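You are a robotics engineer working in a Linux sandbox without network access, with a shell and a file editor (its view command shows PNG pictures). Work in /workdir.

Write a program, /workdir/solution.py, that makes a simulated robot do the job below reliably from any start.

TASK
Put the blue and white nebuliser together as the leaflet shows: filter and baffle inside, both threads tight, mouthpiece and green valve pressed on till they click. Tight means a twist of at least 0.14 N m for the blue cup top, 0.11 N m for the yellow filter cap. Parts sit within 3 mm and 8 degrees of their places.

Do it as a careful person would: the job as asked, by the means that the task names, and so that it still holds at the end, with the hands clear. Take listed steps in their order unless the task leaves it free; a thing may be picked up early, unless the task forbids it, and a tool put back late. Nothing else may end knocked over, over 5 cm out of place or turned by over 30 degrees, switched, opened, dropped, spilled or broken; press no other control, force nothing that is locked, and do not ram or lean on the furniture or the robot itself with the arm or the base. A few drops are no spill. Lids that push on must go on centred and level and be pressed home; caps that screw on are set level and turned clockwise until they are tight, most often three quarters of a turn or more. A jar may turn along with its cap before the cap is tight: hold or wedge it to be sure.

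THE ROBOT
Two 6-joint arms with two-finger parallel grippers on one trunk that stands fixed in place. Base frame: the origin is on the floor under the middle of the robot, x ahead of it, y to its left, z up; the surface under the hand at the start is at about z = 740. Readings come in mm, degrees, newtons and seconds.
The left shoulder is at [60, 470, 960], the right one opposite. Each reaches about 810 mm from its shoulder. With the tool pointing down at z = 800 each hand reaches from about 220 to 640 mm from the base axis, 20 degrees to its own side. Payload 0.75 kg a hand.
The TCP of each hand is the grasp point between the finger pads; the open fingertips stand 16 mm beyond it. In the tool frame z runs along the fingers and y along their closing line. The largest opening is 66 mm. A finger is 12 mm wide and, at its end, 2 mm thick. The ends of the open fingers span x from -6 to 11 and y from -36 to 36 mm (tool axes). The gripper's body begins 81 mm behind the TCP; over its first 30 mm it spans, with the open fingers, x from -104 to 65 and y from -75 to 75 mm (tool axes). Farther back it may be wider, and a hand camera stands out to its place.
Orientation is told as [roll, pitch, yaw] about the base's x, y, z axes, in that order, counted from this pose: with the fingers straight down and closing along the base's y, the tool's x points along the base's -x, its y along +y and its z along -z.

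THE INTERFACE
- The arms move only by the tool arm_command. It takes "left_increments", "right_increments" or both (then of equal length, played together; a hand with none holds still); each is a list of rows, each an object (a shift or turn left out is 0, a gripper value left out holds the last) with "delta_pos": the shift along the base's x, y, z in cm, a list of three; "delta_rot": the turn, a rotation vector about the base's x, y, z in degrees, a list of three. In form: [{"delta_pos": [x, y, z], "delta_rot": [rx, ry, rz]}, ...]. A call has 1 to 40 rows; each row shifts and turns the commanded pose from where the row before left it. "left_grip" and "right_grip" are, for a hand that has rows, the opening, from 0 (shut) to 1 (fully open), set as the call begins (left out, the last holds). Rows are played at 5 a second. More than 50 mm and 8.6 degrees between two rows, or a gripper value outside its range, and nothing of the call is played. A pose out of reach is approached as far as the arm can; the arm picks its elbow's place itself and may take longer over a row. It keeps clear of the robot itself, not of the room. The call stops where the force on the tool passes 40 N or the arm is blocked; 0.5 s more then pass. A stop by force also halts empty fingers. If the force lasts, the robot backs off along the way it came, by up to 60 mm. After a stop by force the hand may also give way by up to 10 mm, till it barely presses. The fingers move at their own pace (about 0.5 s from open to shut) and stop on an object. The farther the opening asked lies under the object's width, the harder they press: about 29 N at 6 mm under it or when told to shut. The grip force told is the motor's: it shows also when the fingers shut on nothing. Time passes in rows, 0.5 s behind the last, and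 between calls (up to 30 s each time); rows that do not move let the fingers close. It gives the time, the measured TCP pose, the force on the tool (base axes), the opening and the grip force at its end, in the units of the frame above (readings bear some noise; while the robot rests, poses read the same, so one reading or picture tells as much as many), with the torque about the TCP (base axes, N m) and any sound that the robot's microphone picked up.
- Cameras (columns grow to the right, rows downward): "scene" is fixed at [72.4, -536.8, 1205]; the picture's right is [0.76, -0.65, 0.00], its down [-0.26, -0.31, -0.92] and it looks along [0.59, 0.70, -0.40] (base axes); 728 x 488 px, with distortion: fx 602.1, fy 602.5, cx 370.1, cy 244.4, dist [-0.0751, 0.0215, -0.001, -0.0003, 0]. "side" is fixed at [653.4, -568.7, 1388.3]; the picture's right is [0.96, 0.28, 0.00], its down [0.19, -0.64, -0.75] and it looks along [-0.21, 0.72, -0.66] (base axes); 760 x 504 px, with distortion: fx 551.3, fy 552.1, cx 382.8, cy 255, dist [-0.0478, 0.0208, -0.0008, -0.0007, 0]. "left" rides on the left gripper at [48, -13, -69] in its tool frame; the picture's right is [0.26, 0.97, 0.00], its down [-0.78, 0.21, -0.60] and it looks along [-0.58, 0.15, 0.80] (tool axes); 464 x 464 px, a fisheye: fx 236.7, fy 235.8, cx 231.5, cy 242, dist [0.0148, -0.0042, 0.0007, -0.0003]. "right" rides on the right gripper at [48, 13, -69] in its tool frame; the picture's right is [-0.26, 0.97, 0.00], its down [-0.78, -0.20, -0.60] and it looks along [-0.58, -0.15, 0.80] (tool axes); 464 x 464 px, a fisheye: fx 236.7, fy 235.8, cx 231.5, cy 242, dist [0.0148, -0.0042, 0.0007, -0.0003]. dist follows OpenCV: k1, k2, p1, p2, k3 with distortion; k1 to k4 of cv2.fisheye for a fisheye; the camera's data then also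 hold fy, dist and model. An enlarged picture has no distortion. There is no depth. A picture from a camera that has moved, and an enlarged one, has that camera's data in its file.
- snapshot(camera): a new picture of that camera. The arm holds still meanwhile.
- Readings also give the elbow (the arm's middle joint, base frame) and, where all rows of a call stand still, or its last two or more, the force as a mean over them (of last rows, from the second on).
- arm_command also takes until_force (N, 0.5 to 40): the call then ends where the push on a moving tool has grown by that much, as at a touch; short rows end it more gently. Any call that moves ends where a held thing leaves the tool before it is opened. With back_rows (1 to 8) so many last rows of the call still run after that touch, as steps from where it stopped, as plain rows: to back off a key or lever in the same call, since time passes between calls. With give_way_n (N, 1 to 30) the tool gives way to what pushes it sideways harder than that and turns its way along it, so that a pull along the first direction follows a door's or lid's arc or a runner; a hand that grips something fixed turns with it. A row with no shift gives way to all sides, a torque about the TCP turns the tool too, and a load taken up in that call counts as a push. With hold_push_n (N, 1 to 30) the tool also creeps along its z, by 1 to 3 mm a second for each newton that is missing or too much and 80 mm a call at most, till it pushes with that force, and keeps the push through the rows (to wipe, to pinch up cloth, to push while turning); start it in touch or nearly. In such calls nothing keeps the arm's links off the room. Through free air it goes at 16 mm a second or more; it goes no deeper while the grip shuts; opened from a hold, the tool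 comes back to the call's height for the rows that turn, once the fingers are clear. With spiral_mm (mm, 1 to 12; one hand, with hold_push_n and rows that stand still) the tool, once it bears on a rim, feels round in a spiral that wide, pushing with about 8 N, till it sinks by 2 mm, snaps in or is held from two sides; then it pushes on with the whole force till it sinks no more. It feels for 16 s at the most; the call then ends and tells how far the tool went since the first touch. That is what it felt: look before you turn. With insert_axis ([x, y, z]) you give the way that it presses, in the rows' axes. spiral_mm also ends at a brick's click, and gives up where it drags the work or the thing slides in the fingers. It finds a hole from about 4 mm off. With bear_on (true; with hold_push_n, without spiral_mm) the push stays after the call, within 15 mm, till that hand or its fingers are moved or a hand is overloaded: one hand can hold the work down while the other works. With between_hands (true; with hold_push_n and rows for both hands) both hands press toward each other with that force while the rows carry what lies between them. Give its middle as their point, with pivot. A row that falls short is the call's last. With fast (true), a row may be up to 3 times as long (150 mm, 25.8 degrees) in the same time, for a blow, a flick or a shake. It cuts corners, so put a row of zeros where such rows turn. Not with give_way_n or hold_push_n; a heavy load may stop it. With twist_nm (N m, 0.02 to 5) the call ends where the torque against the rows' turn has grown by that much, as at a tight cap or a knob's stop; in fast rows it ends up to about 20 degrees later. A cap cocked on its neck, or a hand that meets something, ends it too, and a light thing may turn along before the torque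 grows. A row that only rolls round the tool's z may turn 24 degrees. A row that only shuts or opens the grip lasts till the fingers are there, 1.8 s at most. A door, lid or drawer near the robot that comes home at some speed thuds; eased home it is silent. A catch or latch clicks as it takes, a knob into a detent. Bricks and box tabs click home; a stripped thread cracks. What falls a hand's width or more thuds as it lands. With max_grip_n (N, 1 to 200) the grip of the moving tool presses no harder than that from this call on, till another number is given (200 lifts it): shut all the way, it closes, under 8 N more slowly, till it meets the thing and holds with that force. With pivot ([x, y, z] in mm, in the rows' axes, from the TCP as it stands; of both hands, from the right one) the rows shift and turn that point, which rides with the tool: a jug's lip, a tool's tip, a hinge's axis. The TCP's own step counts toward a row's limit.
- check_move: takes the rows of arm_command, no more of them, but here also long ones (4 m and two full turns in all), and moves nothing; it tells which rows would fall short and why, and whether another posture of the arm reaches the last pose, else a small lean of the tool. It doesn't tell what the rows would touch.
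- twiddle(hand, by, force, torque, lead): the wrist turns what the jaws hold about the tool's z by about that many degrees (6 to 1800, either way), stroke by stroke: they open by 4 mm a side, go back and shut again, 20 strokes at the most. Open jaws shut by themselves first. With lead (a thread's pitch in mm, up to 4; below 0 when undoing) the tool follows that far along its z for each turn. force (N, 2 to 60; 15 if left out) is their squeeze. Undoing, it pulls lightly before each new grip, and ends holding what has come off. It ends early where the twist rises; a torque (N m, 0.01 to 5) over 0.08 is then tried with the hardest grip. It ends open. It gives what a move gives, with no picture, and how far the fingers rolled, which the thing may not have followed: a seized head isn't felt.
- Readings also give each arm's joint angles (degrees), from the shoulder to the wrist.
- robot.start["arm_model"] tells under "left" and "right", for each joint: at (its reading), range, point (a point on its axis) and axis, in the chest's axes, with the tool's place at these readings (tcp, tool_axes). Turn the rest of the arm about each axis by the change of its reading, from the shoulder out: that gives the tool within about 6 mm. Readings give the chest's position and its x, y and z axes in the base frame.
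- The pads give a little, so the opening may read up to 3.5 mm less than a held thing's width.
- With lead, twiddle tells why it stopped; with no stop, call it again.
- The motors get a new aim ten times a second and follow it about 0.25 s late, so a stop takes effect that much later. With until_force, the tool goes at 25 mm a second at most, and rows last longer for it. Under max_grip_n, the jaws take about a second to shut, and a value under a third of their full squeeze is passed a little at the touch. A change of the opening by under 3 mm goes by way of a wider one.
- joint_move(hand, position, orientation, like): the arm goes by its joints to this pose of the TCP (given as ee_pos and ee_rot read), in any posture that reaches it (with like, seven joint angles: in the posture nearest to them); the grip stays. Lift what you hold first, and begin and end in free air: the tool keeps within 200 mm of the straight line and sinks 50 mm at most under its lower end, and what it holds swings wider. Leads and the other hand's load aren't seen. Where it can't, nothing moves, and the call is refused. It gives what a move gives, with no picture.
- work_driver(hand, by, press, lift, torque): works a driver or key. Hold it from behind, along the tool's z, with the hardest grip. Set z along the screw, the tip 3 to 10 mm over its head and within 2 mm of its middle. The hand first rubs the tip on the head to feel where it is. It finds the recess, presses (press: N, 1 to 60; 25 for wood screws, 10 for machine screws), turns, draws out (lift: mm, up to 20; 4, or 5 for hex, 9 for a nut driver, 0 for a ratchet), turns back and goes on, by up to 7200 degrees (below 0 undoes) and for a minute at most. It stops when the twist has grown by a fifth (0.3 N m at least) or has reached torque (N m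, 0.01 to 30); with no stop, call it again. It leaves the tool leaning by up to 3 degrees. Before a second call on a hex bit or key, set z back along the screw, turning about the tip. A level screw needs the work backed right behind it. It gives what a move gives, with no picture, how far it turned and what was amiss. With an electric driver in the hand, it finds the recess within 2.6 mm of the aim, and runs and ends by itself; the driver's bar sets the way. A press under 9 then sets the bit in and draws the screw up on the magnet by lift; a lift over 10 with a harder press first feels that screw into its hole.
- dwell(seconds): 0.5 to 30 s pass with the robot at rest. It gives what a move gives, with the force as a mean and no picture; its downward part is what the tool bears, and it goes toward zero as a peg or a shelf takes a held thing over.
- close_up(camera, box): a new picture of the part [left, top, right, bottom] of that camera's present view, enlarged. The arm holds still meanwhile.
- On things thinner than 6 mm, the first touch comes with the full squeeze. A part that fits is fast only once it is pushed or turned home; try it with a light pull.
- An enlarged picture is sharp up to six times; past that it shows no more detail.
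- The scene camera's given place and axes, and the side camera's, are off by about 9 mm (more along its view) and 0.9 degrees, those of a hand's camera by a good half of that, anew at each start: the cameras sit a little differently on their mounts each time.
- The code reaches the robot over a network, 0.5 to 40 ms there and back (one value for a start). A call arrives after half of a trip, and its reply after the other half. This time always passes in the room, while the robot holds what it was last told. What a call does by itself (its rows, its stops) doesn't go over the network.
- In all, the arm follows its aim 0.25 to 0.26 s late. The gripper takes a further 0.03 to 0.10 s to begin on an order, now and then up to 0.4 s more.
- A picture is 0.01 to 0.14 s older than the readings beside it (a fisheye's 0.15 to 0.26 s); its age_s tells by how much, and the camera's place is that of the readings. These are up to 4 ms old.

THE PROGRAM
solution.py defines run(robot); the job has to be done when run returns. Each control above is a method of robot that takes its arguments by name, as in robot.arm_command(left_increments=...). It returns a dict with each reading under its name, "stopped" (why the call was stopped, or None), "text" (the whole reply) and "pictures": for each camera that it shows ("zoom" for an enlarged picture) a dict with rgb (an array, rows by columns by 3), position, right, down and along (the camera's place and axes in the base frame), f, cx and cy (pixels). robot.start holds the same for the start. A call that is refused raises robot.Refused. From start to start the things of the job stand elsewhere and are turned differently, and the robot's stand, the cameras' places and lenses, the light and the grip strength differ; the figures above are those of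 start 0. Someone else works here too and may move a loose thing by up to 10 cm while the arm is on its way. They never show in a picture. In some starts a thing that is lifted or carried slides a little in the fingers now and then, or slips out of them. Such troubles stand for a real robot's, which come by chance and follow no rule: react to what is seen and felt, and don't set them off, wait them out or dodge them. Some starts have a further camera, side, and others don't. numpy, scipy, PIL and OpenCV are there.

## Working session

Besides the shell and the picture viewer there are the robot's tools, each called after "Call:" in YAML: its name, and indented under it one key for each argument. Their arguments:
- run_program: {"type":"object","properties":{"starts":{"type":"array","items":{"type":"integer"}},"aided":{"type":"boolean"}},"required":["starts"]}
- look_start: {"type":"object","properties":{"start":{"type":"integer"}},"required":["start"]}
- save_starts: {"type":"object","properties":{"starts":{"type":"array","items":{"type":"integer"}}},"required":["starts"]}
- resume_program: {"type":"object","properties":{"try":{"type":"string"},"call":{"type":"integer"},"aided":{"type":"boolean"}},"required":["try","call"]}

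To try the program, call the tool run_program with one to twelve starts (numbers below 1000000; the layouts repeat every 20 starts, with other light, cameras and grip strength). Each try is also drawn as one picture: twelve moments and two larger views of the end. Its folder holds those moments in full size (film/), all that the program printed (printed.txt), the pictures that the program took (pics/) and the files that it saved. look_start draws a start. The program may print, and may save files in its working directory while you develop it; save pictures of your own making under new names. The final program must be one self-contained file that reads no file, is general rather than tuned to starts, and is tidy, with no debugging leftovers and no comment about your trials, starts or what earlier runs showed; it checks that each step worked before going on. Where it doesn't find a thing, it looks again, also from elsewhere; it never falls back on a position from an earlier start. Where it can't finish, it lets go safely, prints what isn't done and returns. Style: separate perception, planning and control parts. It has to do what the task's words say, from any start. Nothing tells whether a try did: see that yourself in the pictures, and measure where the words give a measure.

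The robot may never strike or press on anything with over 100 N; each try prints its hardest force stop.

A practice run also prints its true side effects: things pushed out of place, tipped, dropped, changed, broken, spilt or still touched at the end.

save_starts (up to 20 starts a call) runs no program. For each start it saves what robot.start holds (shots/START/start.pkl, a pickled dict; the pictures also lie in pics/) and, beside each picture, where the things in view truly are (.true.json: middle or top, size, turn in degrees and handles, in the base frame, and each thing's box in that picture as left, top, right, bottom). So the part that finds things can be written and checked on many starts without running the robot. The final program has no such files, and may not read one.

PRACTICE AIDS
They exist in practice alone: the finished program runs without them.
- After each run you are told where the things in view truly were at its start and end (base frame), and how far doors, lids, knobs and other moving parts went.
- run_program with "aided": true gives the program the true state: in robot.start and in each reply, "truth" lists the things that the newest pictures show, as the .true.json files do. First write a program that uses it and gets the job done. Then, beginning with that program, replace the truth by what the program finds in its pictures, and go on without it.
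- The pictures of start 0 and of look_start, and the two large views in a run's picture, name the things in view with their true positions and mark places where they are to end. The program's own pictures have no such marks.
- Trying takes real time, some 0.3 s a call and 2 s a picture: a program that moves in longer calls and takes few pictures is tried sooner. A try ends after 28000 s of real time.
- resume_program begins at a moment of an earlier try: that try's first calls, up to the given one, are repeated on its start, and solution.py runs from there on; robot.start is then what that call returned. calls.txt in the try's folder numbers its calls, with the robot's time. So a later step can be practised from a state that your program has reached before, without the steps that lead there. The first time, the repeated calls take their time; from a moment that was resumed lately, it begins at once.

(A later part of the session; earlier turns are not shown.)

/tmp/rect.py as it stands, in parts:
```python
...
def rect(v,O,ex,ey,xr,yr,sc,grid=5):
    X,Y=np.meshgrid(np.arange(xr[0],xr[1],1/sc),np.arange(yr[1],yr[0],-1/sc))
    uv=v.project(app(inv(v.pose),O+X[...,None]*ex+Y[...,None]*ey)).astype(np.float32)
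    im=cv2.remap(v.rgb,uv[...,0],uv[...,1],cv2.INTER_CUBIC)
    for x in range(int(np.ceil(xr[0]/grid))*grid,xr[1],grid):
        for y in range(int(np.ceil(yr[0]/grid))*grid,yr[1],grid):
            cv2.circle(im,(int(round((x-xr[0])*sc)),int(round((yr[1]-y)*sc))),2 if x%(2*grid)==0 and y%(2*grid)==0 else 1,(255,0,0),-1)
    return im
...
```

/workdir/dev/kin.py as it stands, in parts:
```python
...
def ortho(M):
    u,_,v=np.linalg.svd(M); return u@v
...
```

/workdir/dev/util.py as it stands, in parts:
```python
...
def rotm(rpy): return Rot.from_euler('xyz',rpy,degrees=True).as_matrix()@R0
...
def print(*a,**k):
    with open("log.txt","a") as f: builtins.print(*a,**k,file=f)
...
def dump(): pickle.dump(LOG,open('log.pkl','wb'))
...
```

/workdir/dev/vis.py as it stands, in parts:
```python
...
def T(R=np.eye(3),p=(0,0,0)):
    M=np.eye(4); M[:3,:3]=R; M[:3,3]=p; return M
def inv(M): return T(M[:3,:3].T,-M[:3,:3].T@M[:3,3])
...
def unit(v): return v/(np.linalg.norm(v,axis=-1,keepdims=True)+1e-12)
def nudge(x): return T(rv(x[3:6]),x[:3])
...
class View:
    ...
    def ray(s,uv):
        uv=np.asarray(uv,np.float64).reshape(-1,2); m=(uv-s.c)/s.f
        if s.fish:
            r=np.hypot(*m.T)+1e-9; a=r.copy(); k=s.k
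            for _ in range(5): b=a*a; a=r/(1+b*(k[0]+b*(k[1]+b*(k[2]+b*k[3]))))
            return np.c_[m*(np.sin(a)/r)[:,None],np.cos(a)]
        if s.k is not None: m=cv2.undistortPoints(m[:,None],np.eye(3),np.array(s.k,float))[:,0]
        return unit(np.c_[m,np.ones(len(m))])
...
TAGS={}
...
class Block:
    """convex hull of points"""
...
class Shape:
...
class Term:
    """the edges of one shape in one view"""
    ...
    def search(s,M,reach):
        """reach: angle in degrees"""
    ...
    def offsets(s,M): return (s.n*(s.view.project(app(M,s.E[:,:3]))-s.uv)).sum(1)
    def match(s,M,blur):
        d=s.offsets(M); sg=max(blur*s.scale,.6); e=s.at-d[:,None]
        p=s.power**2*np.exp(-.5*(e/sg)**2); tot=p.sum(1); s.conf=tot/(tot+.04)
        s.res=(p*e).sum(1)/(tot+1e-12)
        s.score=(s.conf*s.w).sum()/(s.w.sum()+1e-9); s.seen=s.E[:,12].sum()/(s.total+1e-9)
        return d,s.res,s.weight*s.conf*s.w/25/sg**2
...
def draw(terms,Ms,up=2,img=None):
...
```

View /tmp/a.png

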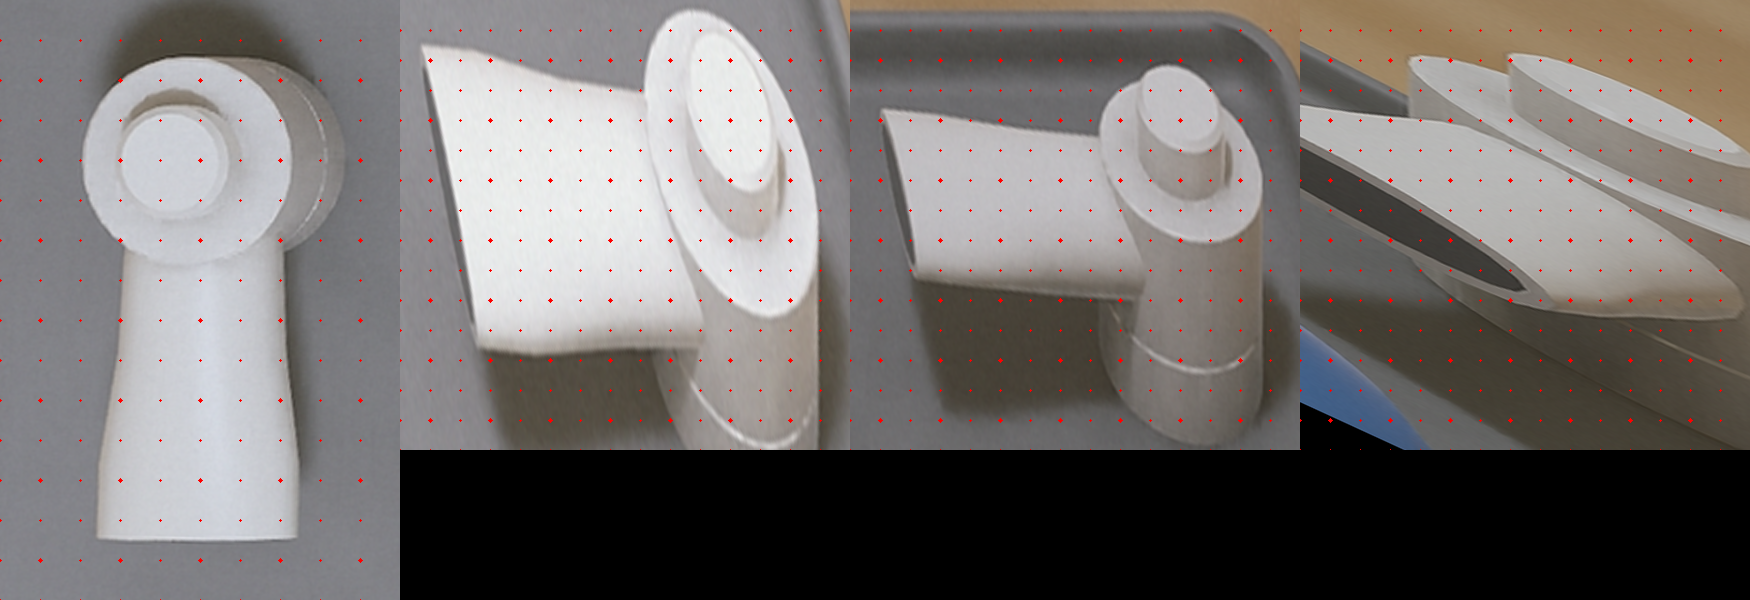

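```bash
cd /workdir; cat >> dev/shapes.py <<'EOF'
def spout():
    a=np.linspace(0,2*np.pi,28,endpoint=False)
    sec=[np.c_[w*np.cos(a),y+0*a,z+h*np.sin(a)] for y,z,w,h in SPOUT]
    inner=np.array([s[0] for s in SPOUT[:-1]])
    return [Block(np.r_[p,q],'white',name='spout',keep=lambda P:abs(P[:,1,None]-inner).min(1)>.1) for p,q in zip(sec,sec[1:])]
SPOUT=[(-8,23,10,9),(-22,24,10.3,8),(-39,26.5,12.6,6),(-47,27.5,12.5,5)]
FING=np.array([6,1.5,30,-26,30,-26,20,6,6])
def finger(side,F=FING):
    a,t,x1,x2,x3,x4,tb,b,c=F
    P=np.array([(a,0,16),(-a,0,16),(b,t,16),(-c,t,16),(x1,0,-40),(x2,0,-40),(x3,tb,-40),(x4,tb,-40)])*[1,side,1]
    return Block(P,'dark',name='finger',keep=lambda P:P[:,2]>-24)
EOF
cat > /tmp/t3.py <<'EOF'
import sys; sys.path.insert(0,'/workdir/dev')
from shapes import *; from kin import *
from scipy.optimize import least_squares
np.set_printoptions(suppress=True,linewidth=170,precision=2)
D=[]
for run in('006_start16','006_start6','006_start3'):
    L=pickle.load(open(f'runs/{run}/log.pkl','rb'))
    for h in('left','right'):
        vs=[]
        for n,k,r in L:
            if 'left_ee_pos' in r: last=r
            if n in('close_up','snapshot') and k['camera']==h and len(vs)<6:
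                v=View(list(r['pictures'].values())[0]); vs.append((v,last[h+'_gripper_width']))
                mount=inv(T(rotm(last[h+'_ee_rot']),last[h+'_ee_pos']))@v.pose
        D.append(dict(run=run,h=h,vs=vs,mount=mount)); print(mount[:3].ravel())
# manual corners in run 16 left zooms (open 65.7, 39.8, 19.9)
v=[D[0]['vs'][i] for i in(1,3,5)]
def tri(uvs,side):
    A=[];b=[]
    for (vw,w),uv in zip(v,uvs):
        d=D[0]['mount'][:3,:3]@vw.ray(uv)[0]; o=D[0]['mount'][:3,3]-[0,side*w/2,0]; Pm=np.eye(3)-np.outer(d,d); A.append(Pm); b.append(Pm@o)
    return np.linalg.lstsq(np.vstack(A),np.concatenate(b),rcond=None)[0]
print('L tip near inner',tri([(102,198),(161,212),(204,222)],-1),'outer',tri([(97,197),(156,211),(199,221)],-1))
print('R tip near inner',tri([(377,264),(327,252),(288,243)],1),'far',tri([(359,294),(312,284),(274,276)],1))
pickle.dump(D,open('/tmp/D.pkl','wb'))
EOF
python3 /tmp/t3.py
```

```text
[  0.26  -0.78  -0.58  48.5    0.97   0.21   0.15 -13.28   0.    -0.6    0.8  -69.32]
[ -0.26  -0.78  -0.58  48.68   0.97  -0.21  -0.15  12.18   0.    -0.6    0.8  -69.51]
[  0.25  -0.78  -0.58  48.38   0.97   0.2    0.15 -12.91   0.    -0.6    0.8  -69.38]
[ -0.26  -0.78  -0.58  48.66   0.97  -0.21  -0.15  12.91   0.    -0.6    0.8  -69.56]
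[  0.26  -0.78  -0.58  47.3    0.97   0.2    0.15 -12.94  -0.    -0.6    0.8  -69.16]
[ -0.26  -0.78  -0.58  47.04   0.97  -0.2   -0.15  11.65  -0.    -0.6    0.8  -69.38]
L tip near inner [ 3.82  2.16 14.76] outer [ 3.62  1.01 15.05]
R tip near inner [ 3.6   2.41 14.49] far [-6.18  2.29 14.45]
```

```bash
cd /workdir; cat > /tmp/t4.py <<'EOF'
import sys; sys.path.insert(0,'/workdir/dev')
from shapes import *; from kin import *; import vis
np.set_printoptions(suppress=True,linewidth=170,precision=2)
D=pickle.load(open('/tmp/D.pkl','rb'))
def nominal(s):
    al=unit(np.array([-48.4,13*s,69.3]))  # placeholder
    return al
F=np.array([5,1.2,30,-22,30,-22,18,5,5.])
for d in D:
    s=1 if d['h']=='left' else -1
    d['mount']=T(ortho(np.array([[.2555*s,-.7775,-.575],[.9668,.2055*s,.152*s],[0,-.5945,.804]])),[48.4,-13*s,-69.3]); d['x']=np.zeros(6)
for it,reach in enumerate([6,6,4,4,3,2,2,1.5,1,1,.6,.6,.4,.4,.3,.3,.3,.3]):
    N=9+6*len(D); H=np.zeros((N,N)); g=np.zeros(N); ims=[]; sc=[]
    for di,d in enumerate(D):
        for vi,(v,w) in enumerate(d['vs']):
            tt=[];MM=[]
            for side in(1,-1):
                B=finger(side,F); t=Term(v,Shape(B)); Mf=lambda x:inv(d['mount']@nudge(x))@T(p=[0,side*w/2,0]); M=Mf(d['x'])
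                t.search(M,reach); o,res,wt=t.match(M,reach*.4); tt.append(t); MM.append(M); sc.append(t.score)
                J=np.zeros((len(o),N))
                for k in range(6): J[:,9+6*di+k]=(t.offsets(Mf(d['x']+.01*np.eye(6)[k]))-o)/.01
                JP=np.stack([(t.offsets(M@nudge(.01*np.eye(6)[k]))-o)/.01 for k in range(3)],1)
                tags={v_:k for k,v_ in vis.TAGS.items()}; ab=np.array([tags[int(x)][1:] for x in t.E[:,13]]); f=t.E[:,17:18]
                for k in range(9):
                    dV=(finger(side,F+.01*np.eye(9)[k]).V-B.V)/.01
                    J[:,k]=(JP*(dV[ab[:,0]]*(1-f)+dV[ab[:,1]]*f)).sum(1)
                H+=J.T@(J*wt[:,None]); g+=J.T@(wt*res)
            if di in(0,3) and vi in(0,1,5): ims.append(draw(tt,MM,1))
    sg=np.r_[1,1,8,8,8,8,8,1,1,np.tile([3,3,3,.3,.3,.3],len(D))]; cur=np.r_[F-[5,1.2,30,-22,30,-22,18,5,5.],np.concatenate([d['x'] for d in D])]
    dx=np.linalg.solve(H+np.diag(sg**-2),g-cur/sg**2); F=F+dx[:9]
    for di,d in enumerate(D): d['x']=d['x']+dx[9+6*di:15+6*di]
    print(it,F,np.mean(sc).round(2))
for d in D: print(d['h'],d['x'],(d['mount']@nudge(d['x']))[:3,3])
cv2.imwrite('/tmp/a.png',np.vstack([np.hstack(ims[:3]),np.hstack(ims[3:])])[...,::-1])
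pickle.dump(D,open('/tmp/D2.pkl','wb'))
EOF
python3 /tmp/t4.py | tail -9
```

```text
15 [  4.37   1.43   1.09 -13.53  16.08 -22.    24.62   4.5    8.44] 0.76
16 [  4.4    1.44   1.45 -13.54  16.07 -22.    24.67   4.51   8.44] 0.76
17 [  4.39   1.44   1.5  -13.56  16.04 -22.    24.72   4.51   8.45] 0.76
left [-1.18 -0.75  0.69  0.62 -0.55 -0.1 ] [ 48.29 -14.19 -68.3 ]
right [-0.65  4.58  3.76  0.45  0.24  0.37] [ 42.85  10.86 -69.  ]
left [ 0.37  1.11  9.81 -0.05 -0.59  0.09] [ 41.99 -10.92 -62.08]
right [-3.99  0.3  10.6  -0.5   0.13  0.47] [ 43.09   7.47 -60.95]
left [-3.93 -1.59  4.36 -0.04 -0.4   0.01] [ 46.13 -16.46 -64.85]
right [ 1.45  4.94  9.44 -0.01  0.54  0.32] [ 38.76  11.95 -64.64]
```

View /tmp/a.png

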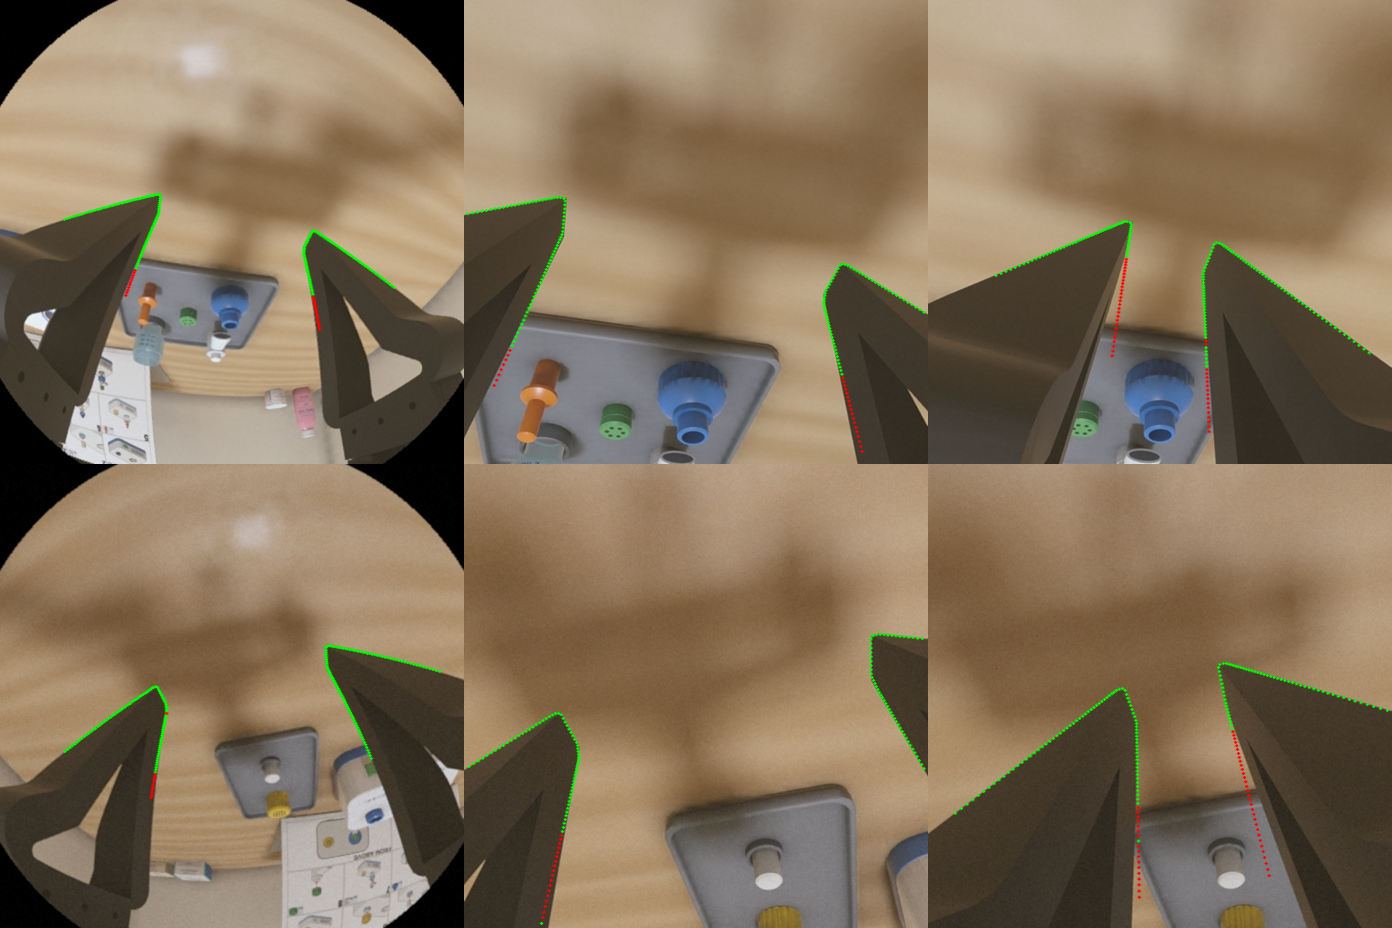

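```bash
cd /workdir; cat > /tmp/t5.py <<'EOF'
import sys; sys.path.insert(0,'/workdir/dev'); sys.path.insert(0,'/tmp')
from shapes import *; from rect import rect
D=pickle.load(open('/tmp/D2.pkl','rb')); ims=[]
for di,vi,side in((0,0,1),(0,2,1),(0,0,-1),(3,0,-1)):
    d=D[di]; v,w=d['vs'][vi]; v.pose=d['mount']@nudge(d['x']); v.rgb=np.clip(v.rgb*2.,0,255).astype(np.uint8)
    ims.append(rect(v,np.array([0,side*w/2,0]),np.array([1.,0,0]),np.array([0,0,-1.]),(-40,40),(-25,85),5))
cv2.imwrite('/tmp/a.png',np.hstack(ims)[...,::-1])
EOF
python3 /tmp/t5.py
```

```text
(no output)
```

View /tmp/a.png

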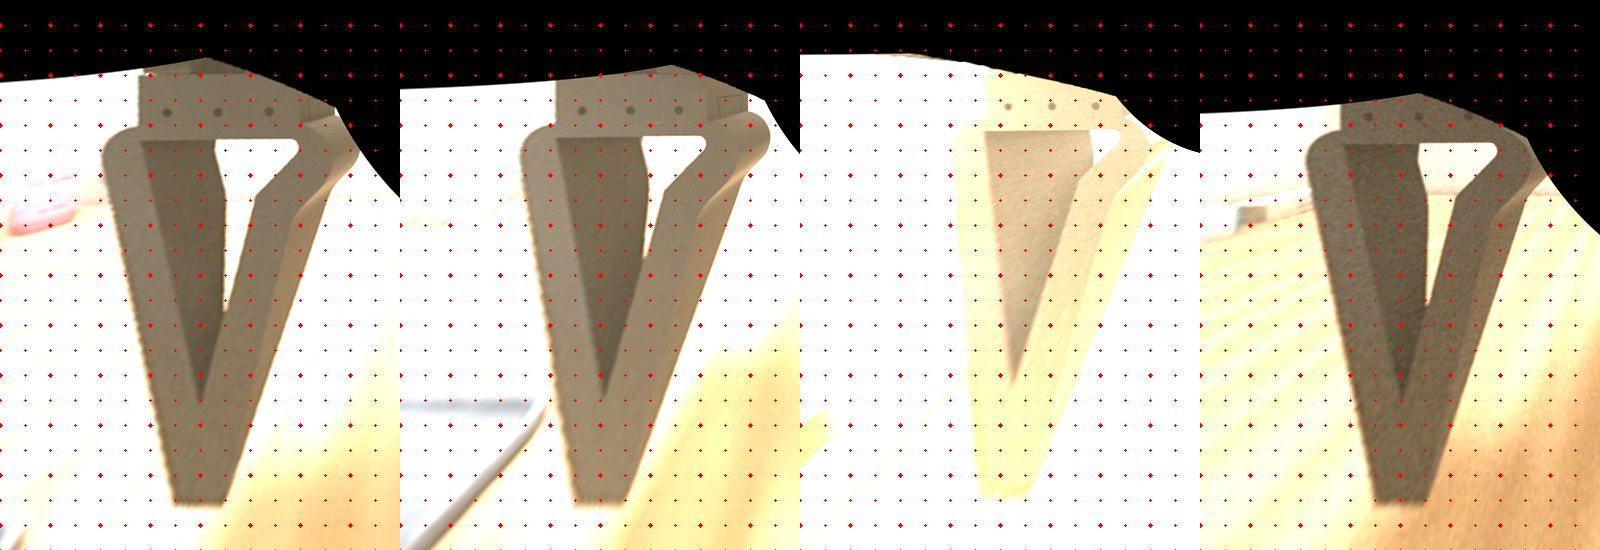

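```bash
cd /workdir; ls -la . dev runs; cat dev/util.py dev/kin.py
```

```text
.:
total 36
drwxr-xr-x  7 agent agent 4096 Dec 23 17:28 .
drwxr-xr-x 22 root  root  4096 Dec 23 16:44 ..
drwxr-xr-x  3 agent agent 4096 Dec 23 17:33 dev
drwxr-xr-x  2 agent agent 4096 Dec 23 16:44 pics
drwxr-xr-x 11 agent agent 4096 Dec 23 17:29 runs
drwxr-xr-x 22 agent agent 4096 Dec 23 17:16 shots
-rw-r--r--  1 agent agent 1303 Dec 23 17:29 solution.py
drwxr-xr-x  3 agent agent 4096 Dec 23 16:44 start0

dev:
total 56
drwxr-xr-x 3 agent agent  4096 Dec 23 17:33 .
drwxr-xr-x 7 agent agent  4096 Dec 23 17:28 ..
drwxr-xr-x 2 agent agent  4096 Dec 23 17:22 __pycache__
-rw-r--r-- 1 agent agent  4296 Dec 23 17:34 bundle.py
-rw-r--r-- 1 agent agent  2150 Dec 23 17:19 exp0.py
-rw-r--r-- 1 agent agent  1880 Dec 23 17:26 kin.py
-rw-r--r-- 1 agent agent   410 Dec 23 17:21 mont.py
-rw-r--r-- 1 agent agent  3347 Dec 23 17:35 shapes.py
-rw-r--r-- 1 agent agent  1803 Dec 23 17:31 util.py
-rw-r--r-- 1 agent agent 12566 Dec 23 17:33 vis.py

runs:
total 44
drwxr-xr-x 11 agent agent 4096 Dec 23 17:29 .
drwxr-xr-x  7 agent agent 4096 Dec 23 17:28 ..
drwxr-xr-x  4 agent agent 4096 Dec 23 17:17 002_start0
drwxr-xr-x  4 agent agent 4096 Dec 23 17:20 003_start0
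drwxr-xr-x  4 agent agent 4096 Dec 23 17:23 004_start16
drwxr-xr-x  4 agent agent 4096 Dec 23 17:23 004_start6
drwxr-xr-x  4 agent agent 4096 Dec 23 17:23 004_start9
drwxr-xr-x  4 agent agent 4096 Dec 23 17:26 005_start0
drwxr-xr-x  4 agent agent 4096 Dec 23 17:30 006_start16
drwxr-xr-x  4 agent agent 4096 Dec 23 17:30 006_start3
drwxr-xr-x  4 agent agent 4096 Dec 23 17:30 006_start6
import numpy as np, pickle, os, sys, time
from scipy.spatial.transform import Rotation as Rot
R0=np.diag([-1.,1,-1])
def rotm(rpy): return Rot.from_euler('xyz',rpy,degrees=True).as_matrix()@R0
LOG=[]
import builtins
def print(*a,**k):
    with open("log.txt","a") as f: builtins.print(*a,**k,file=f)
class W:
    def __init__(s,robot):
        s.r=robot; s.last=robot.start; LOG.append(('start',{},robot.start))
        s.cmd={h:[np.array(s.last[h+'_ee_pos']),rotm(s.last[h+'_ee_rot'])] for h in('left','right')}
    def __getattr__(s,n):
        def f(**k):
            r=getattr(s.r,n)(**k); LOG.append((n,k,r))
            if 'left_ee_pos' in r: s.last=r
            return r
        return f
def rows(dp,dr,step=30,n=None):
    n=n or max(1,int(np.ceil(max(np.linalg.norm(dp)/step,np.linalg.norm(dr)/7))))
    return [{'delta_pos':list(map(float,np.array(dp)/10/n)),'delta_rot':list(map(float,np.array(dr)/n))}]*n
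def show(r,h):
    extra=[l for l in r['text'].split('\n') if not any(l.startswith(k) for k in ('t:','left_','right_','chest','left joints','right joints'))]
    print(' t',r['t'],r[h+'_ee_pos'],r[h+'_ee_rot'],r[h+'_wrist_force'],r[h+'_torque'],r[h+'_gripper_width'],r[h+'_grip_force'],r['stopped'],extra)
def goto(w,h,p,rpy,step=30,**k):
    R=rotm(rpy) if np.size(rpy)==3 else rpy
    dp=np.array(p)-w.cmd[h][0]; dr=Rot.from_matrix(R@w.cmd[h][1].T).as_rotvec(degrees=True)
    w.cmd[h]=[np.array(p,float),R]
    r=w.arm_command(**{h+'_increments':rows(dp,dr,step)},**k); print('goto',np.round(p,1),end=''); show(r,h); return r
def dump(): pickle.dump(LOG,open('log.pkl','wb'))
def proj(c,P):
    d=np.array(P)-c['position']; return np.array([d@c['right'],d@c['down']])/(d@c['along'])*c['f']+[c['cx'],c['cy']]
def truth(r,name): return [t for t in r['truth'] if name in t['name']][0]
import numpy as np
from scipy.spatial.transform import Rotation as Rot
R0=np.diag([-1.,1,-1])
def rotm(rpy): return Rot.from_euler('xyz',rpy,degrees=True).as_matrix()@R0
def rv(v):
    v=np.radians(v); a=np.linalg.norm(v)
    if a<1e-12: return np.eye(3)
    x,y,z=v/a; K=np.array([[0,-z,y],[z,0,-x],[-y,x,0]])
    return np.eye(3)+np.sin(a)*K+(1-np.cos(a))*K@K
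def lg(R): return Rot.from_matrix(R).as_rotvec(degrees=True)
def ortho(M):
    u,_,v=np.linalg.svd(M); return u@v
J=[0,1,3,4,5,6]
class Kin:
    def __init__(s,start,h):
        m=start['arm_model'][h]; c=np.array([0,0,960.])
        s.q0=np.array(m['at'])[J]; s.pt=np.array(m['point'])[J]+c
        s.ax=np.array(m['axis'])[J]; s.ax/=np.linalg.norm(s.ax,axis=1)[:,None]
        s.p0=np.array(m['tcp'])+c; s.R0=ortho(np.array(m['tool_axes']).T)
    def fk(s,q,full=False):
        R=np.eye(3); t=np.zeros(3); ax=[]; pt=[]
        for i in range(6):
            ax.append(R@s.ax[i]); pt.append(R@s.pt[i]+t)
            Ri=rv(s.ax[i]*(q[i]-s.q0[i])); t=t+R@(s.pt[i]-Ri@s.pt[i]); R=R@Ri
        p=R@s.p0+t; R=R@s.R0
        if not full: return p,R
        ax=np.array(ax); pt=np.array(pt)
        return p,R,np.vstack([np.cross(ax,p-pt).T*np.pi/180,ax.T]),pt
    def ik(s,p,R,q):
        q=np.array(q,float)
        for _ in range(30):
            pp,RR,Jm,_=s.fk(q,True); e=np.r_[p-pp,lg(R@RR.T)]
            d=np.linalg.solve(Jm.T@Jm+1e-3*np.eye(6),Jm.T@e); q+=d*min(1,15/ (abs(d).max()+1e-9))
            if abs(d).max()<1e-4: break
        return q
    def joints(s,r,h):
        qr=np.array(r[h+'_joint angles'])[J]; q=qr.copy(); p=np.array(r[h+'_ee_pos']); R=rotm(r[h+'_ee_rot'])
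        for _ in range(2):
            pp,RR,Jm,_=s.fk(q,True); e=np.r_[(p-pp)/0.12,lg(R@RR.T)/0.04,(qr-q)/0.04]
            A=np.vstack([Jm[:3]/0.12,Jm[3:]/0.04,np.eye(6)/0.04]); q+=np.linalg.lstsq(A,e,rcond=None)[0]
        return q
```

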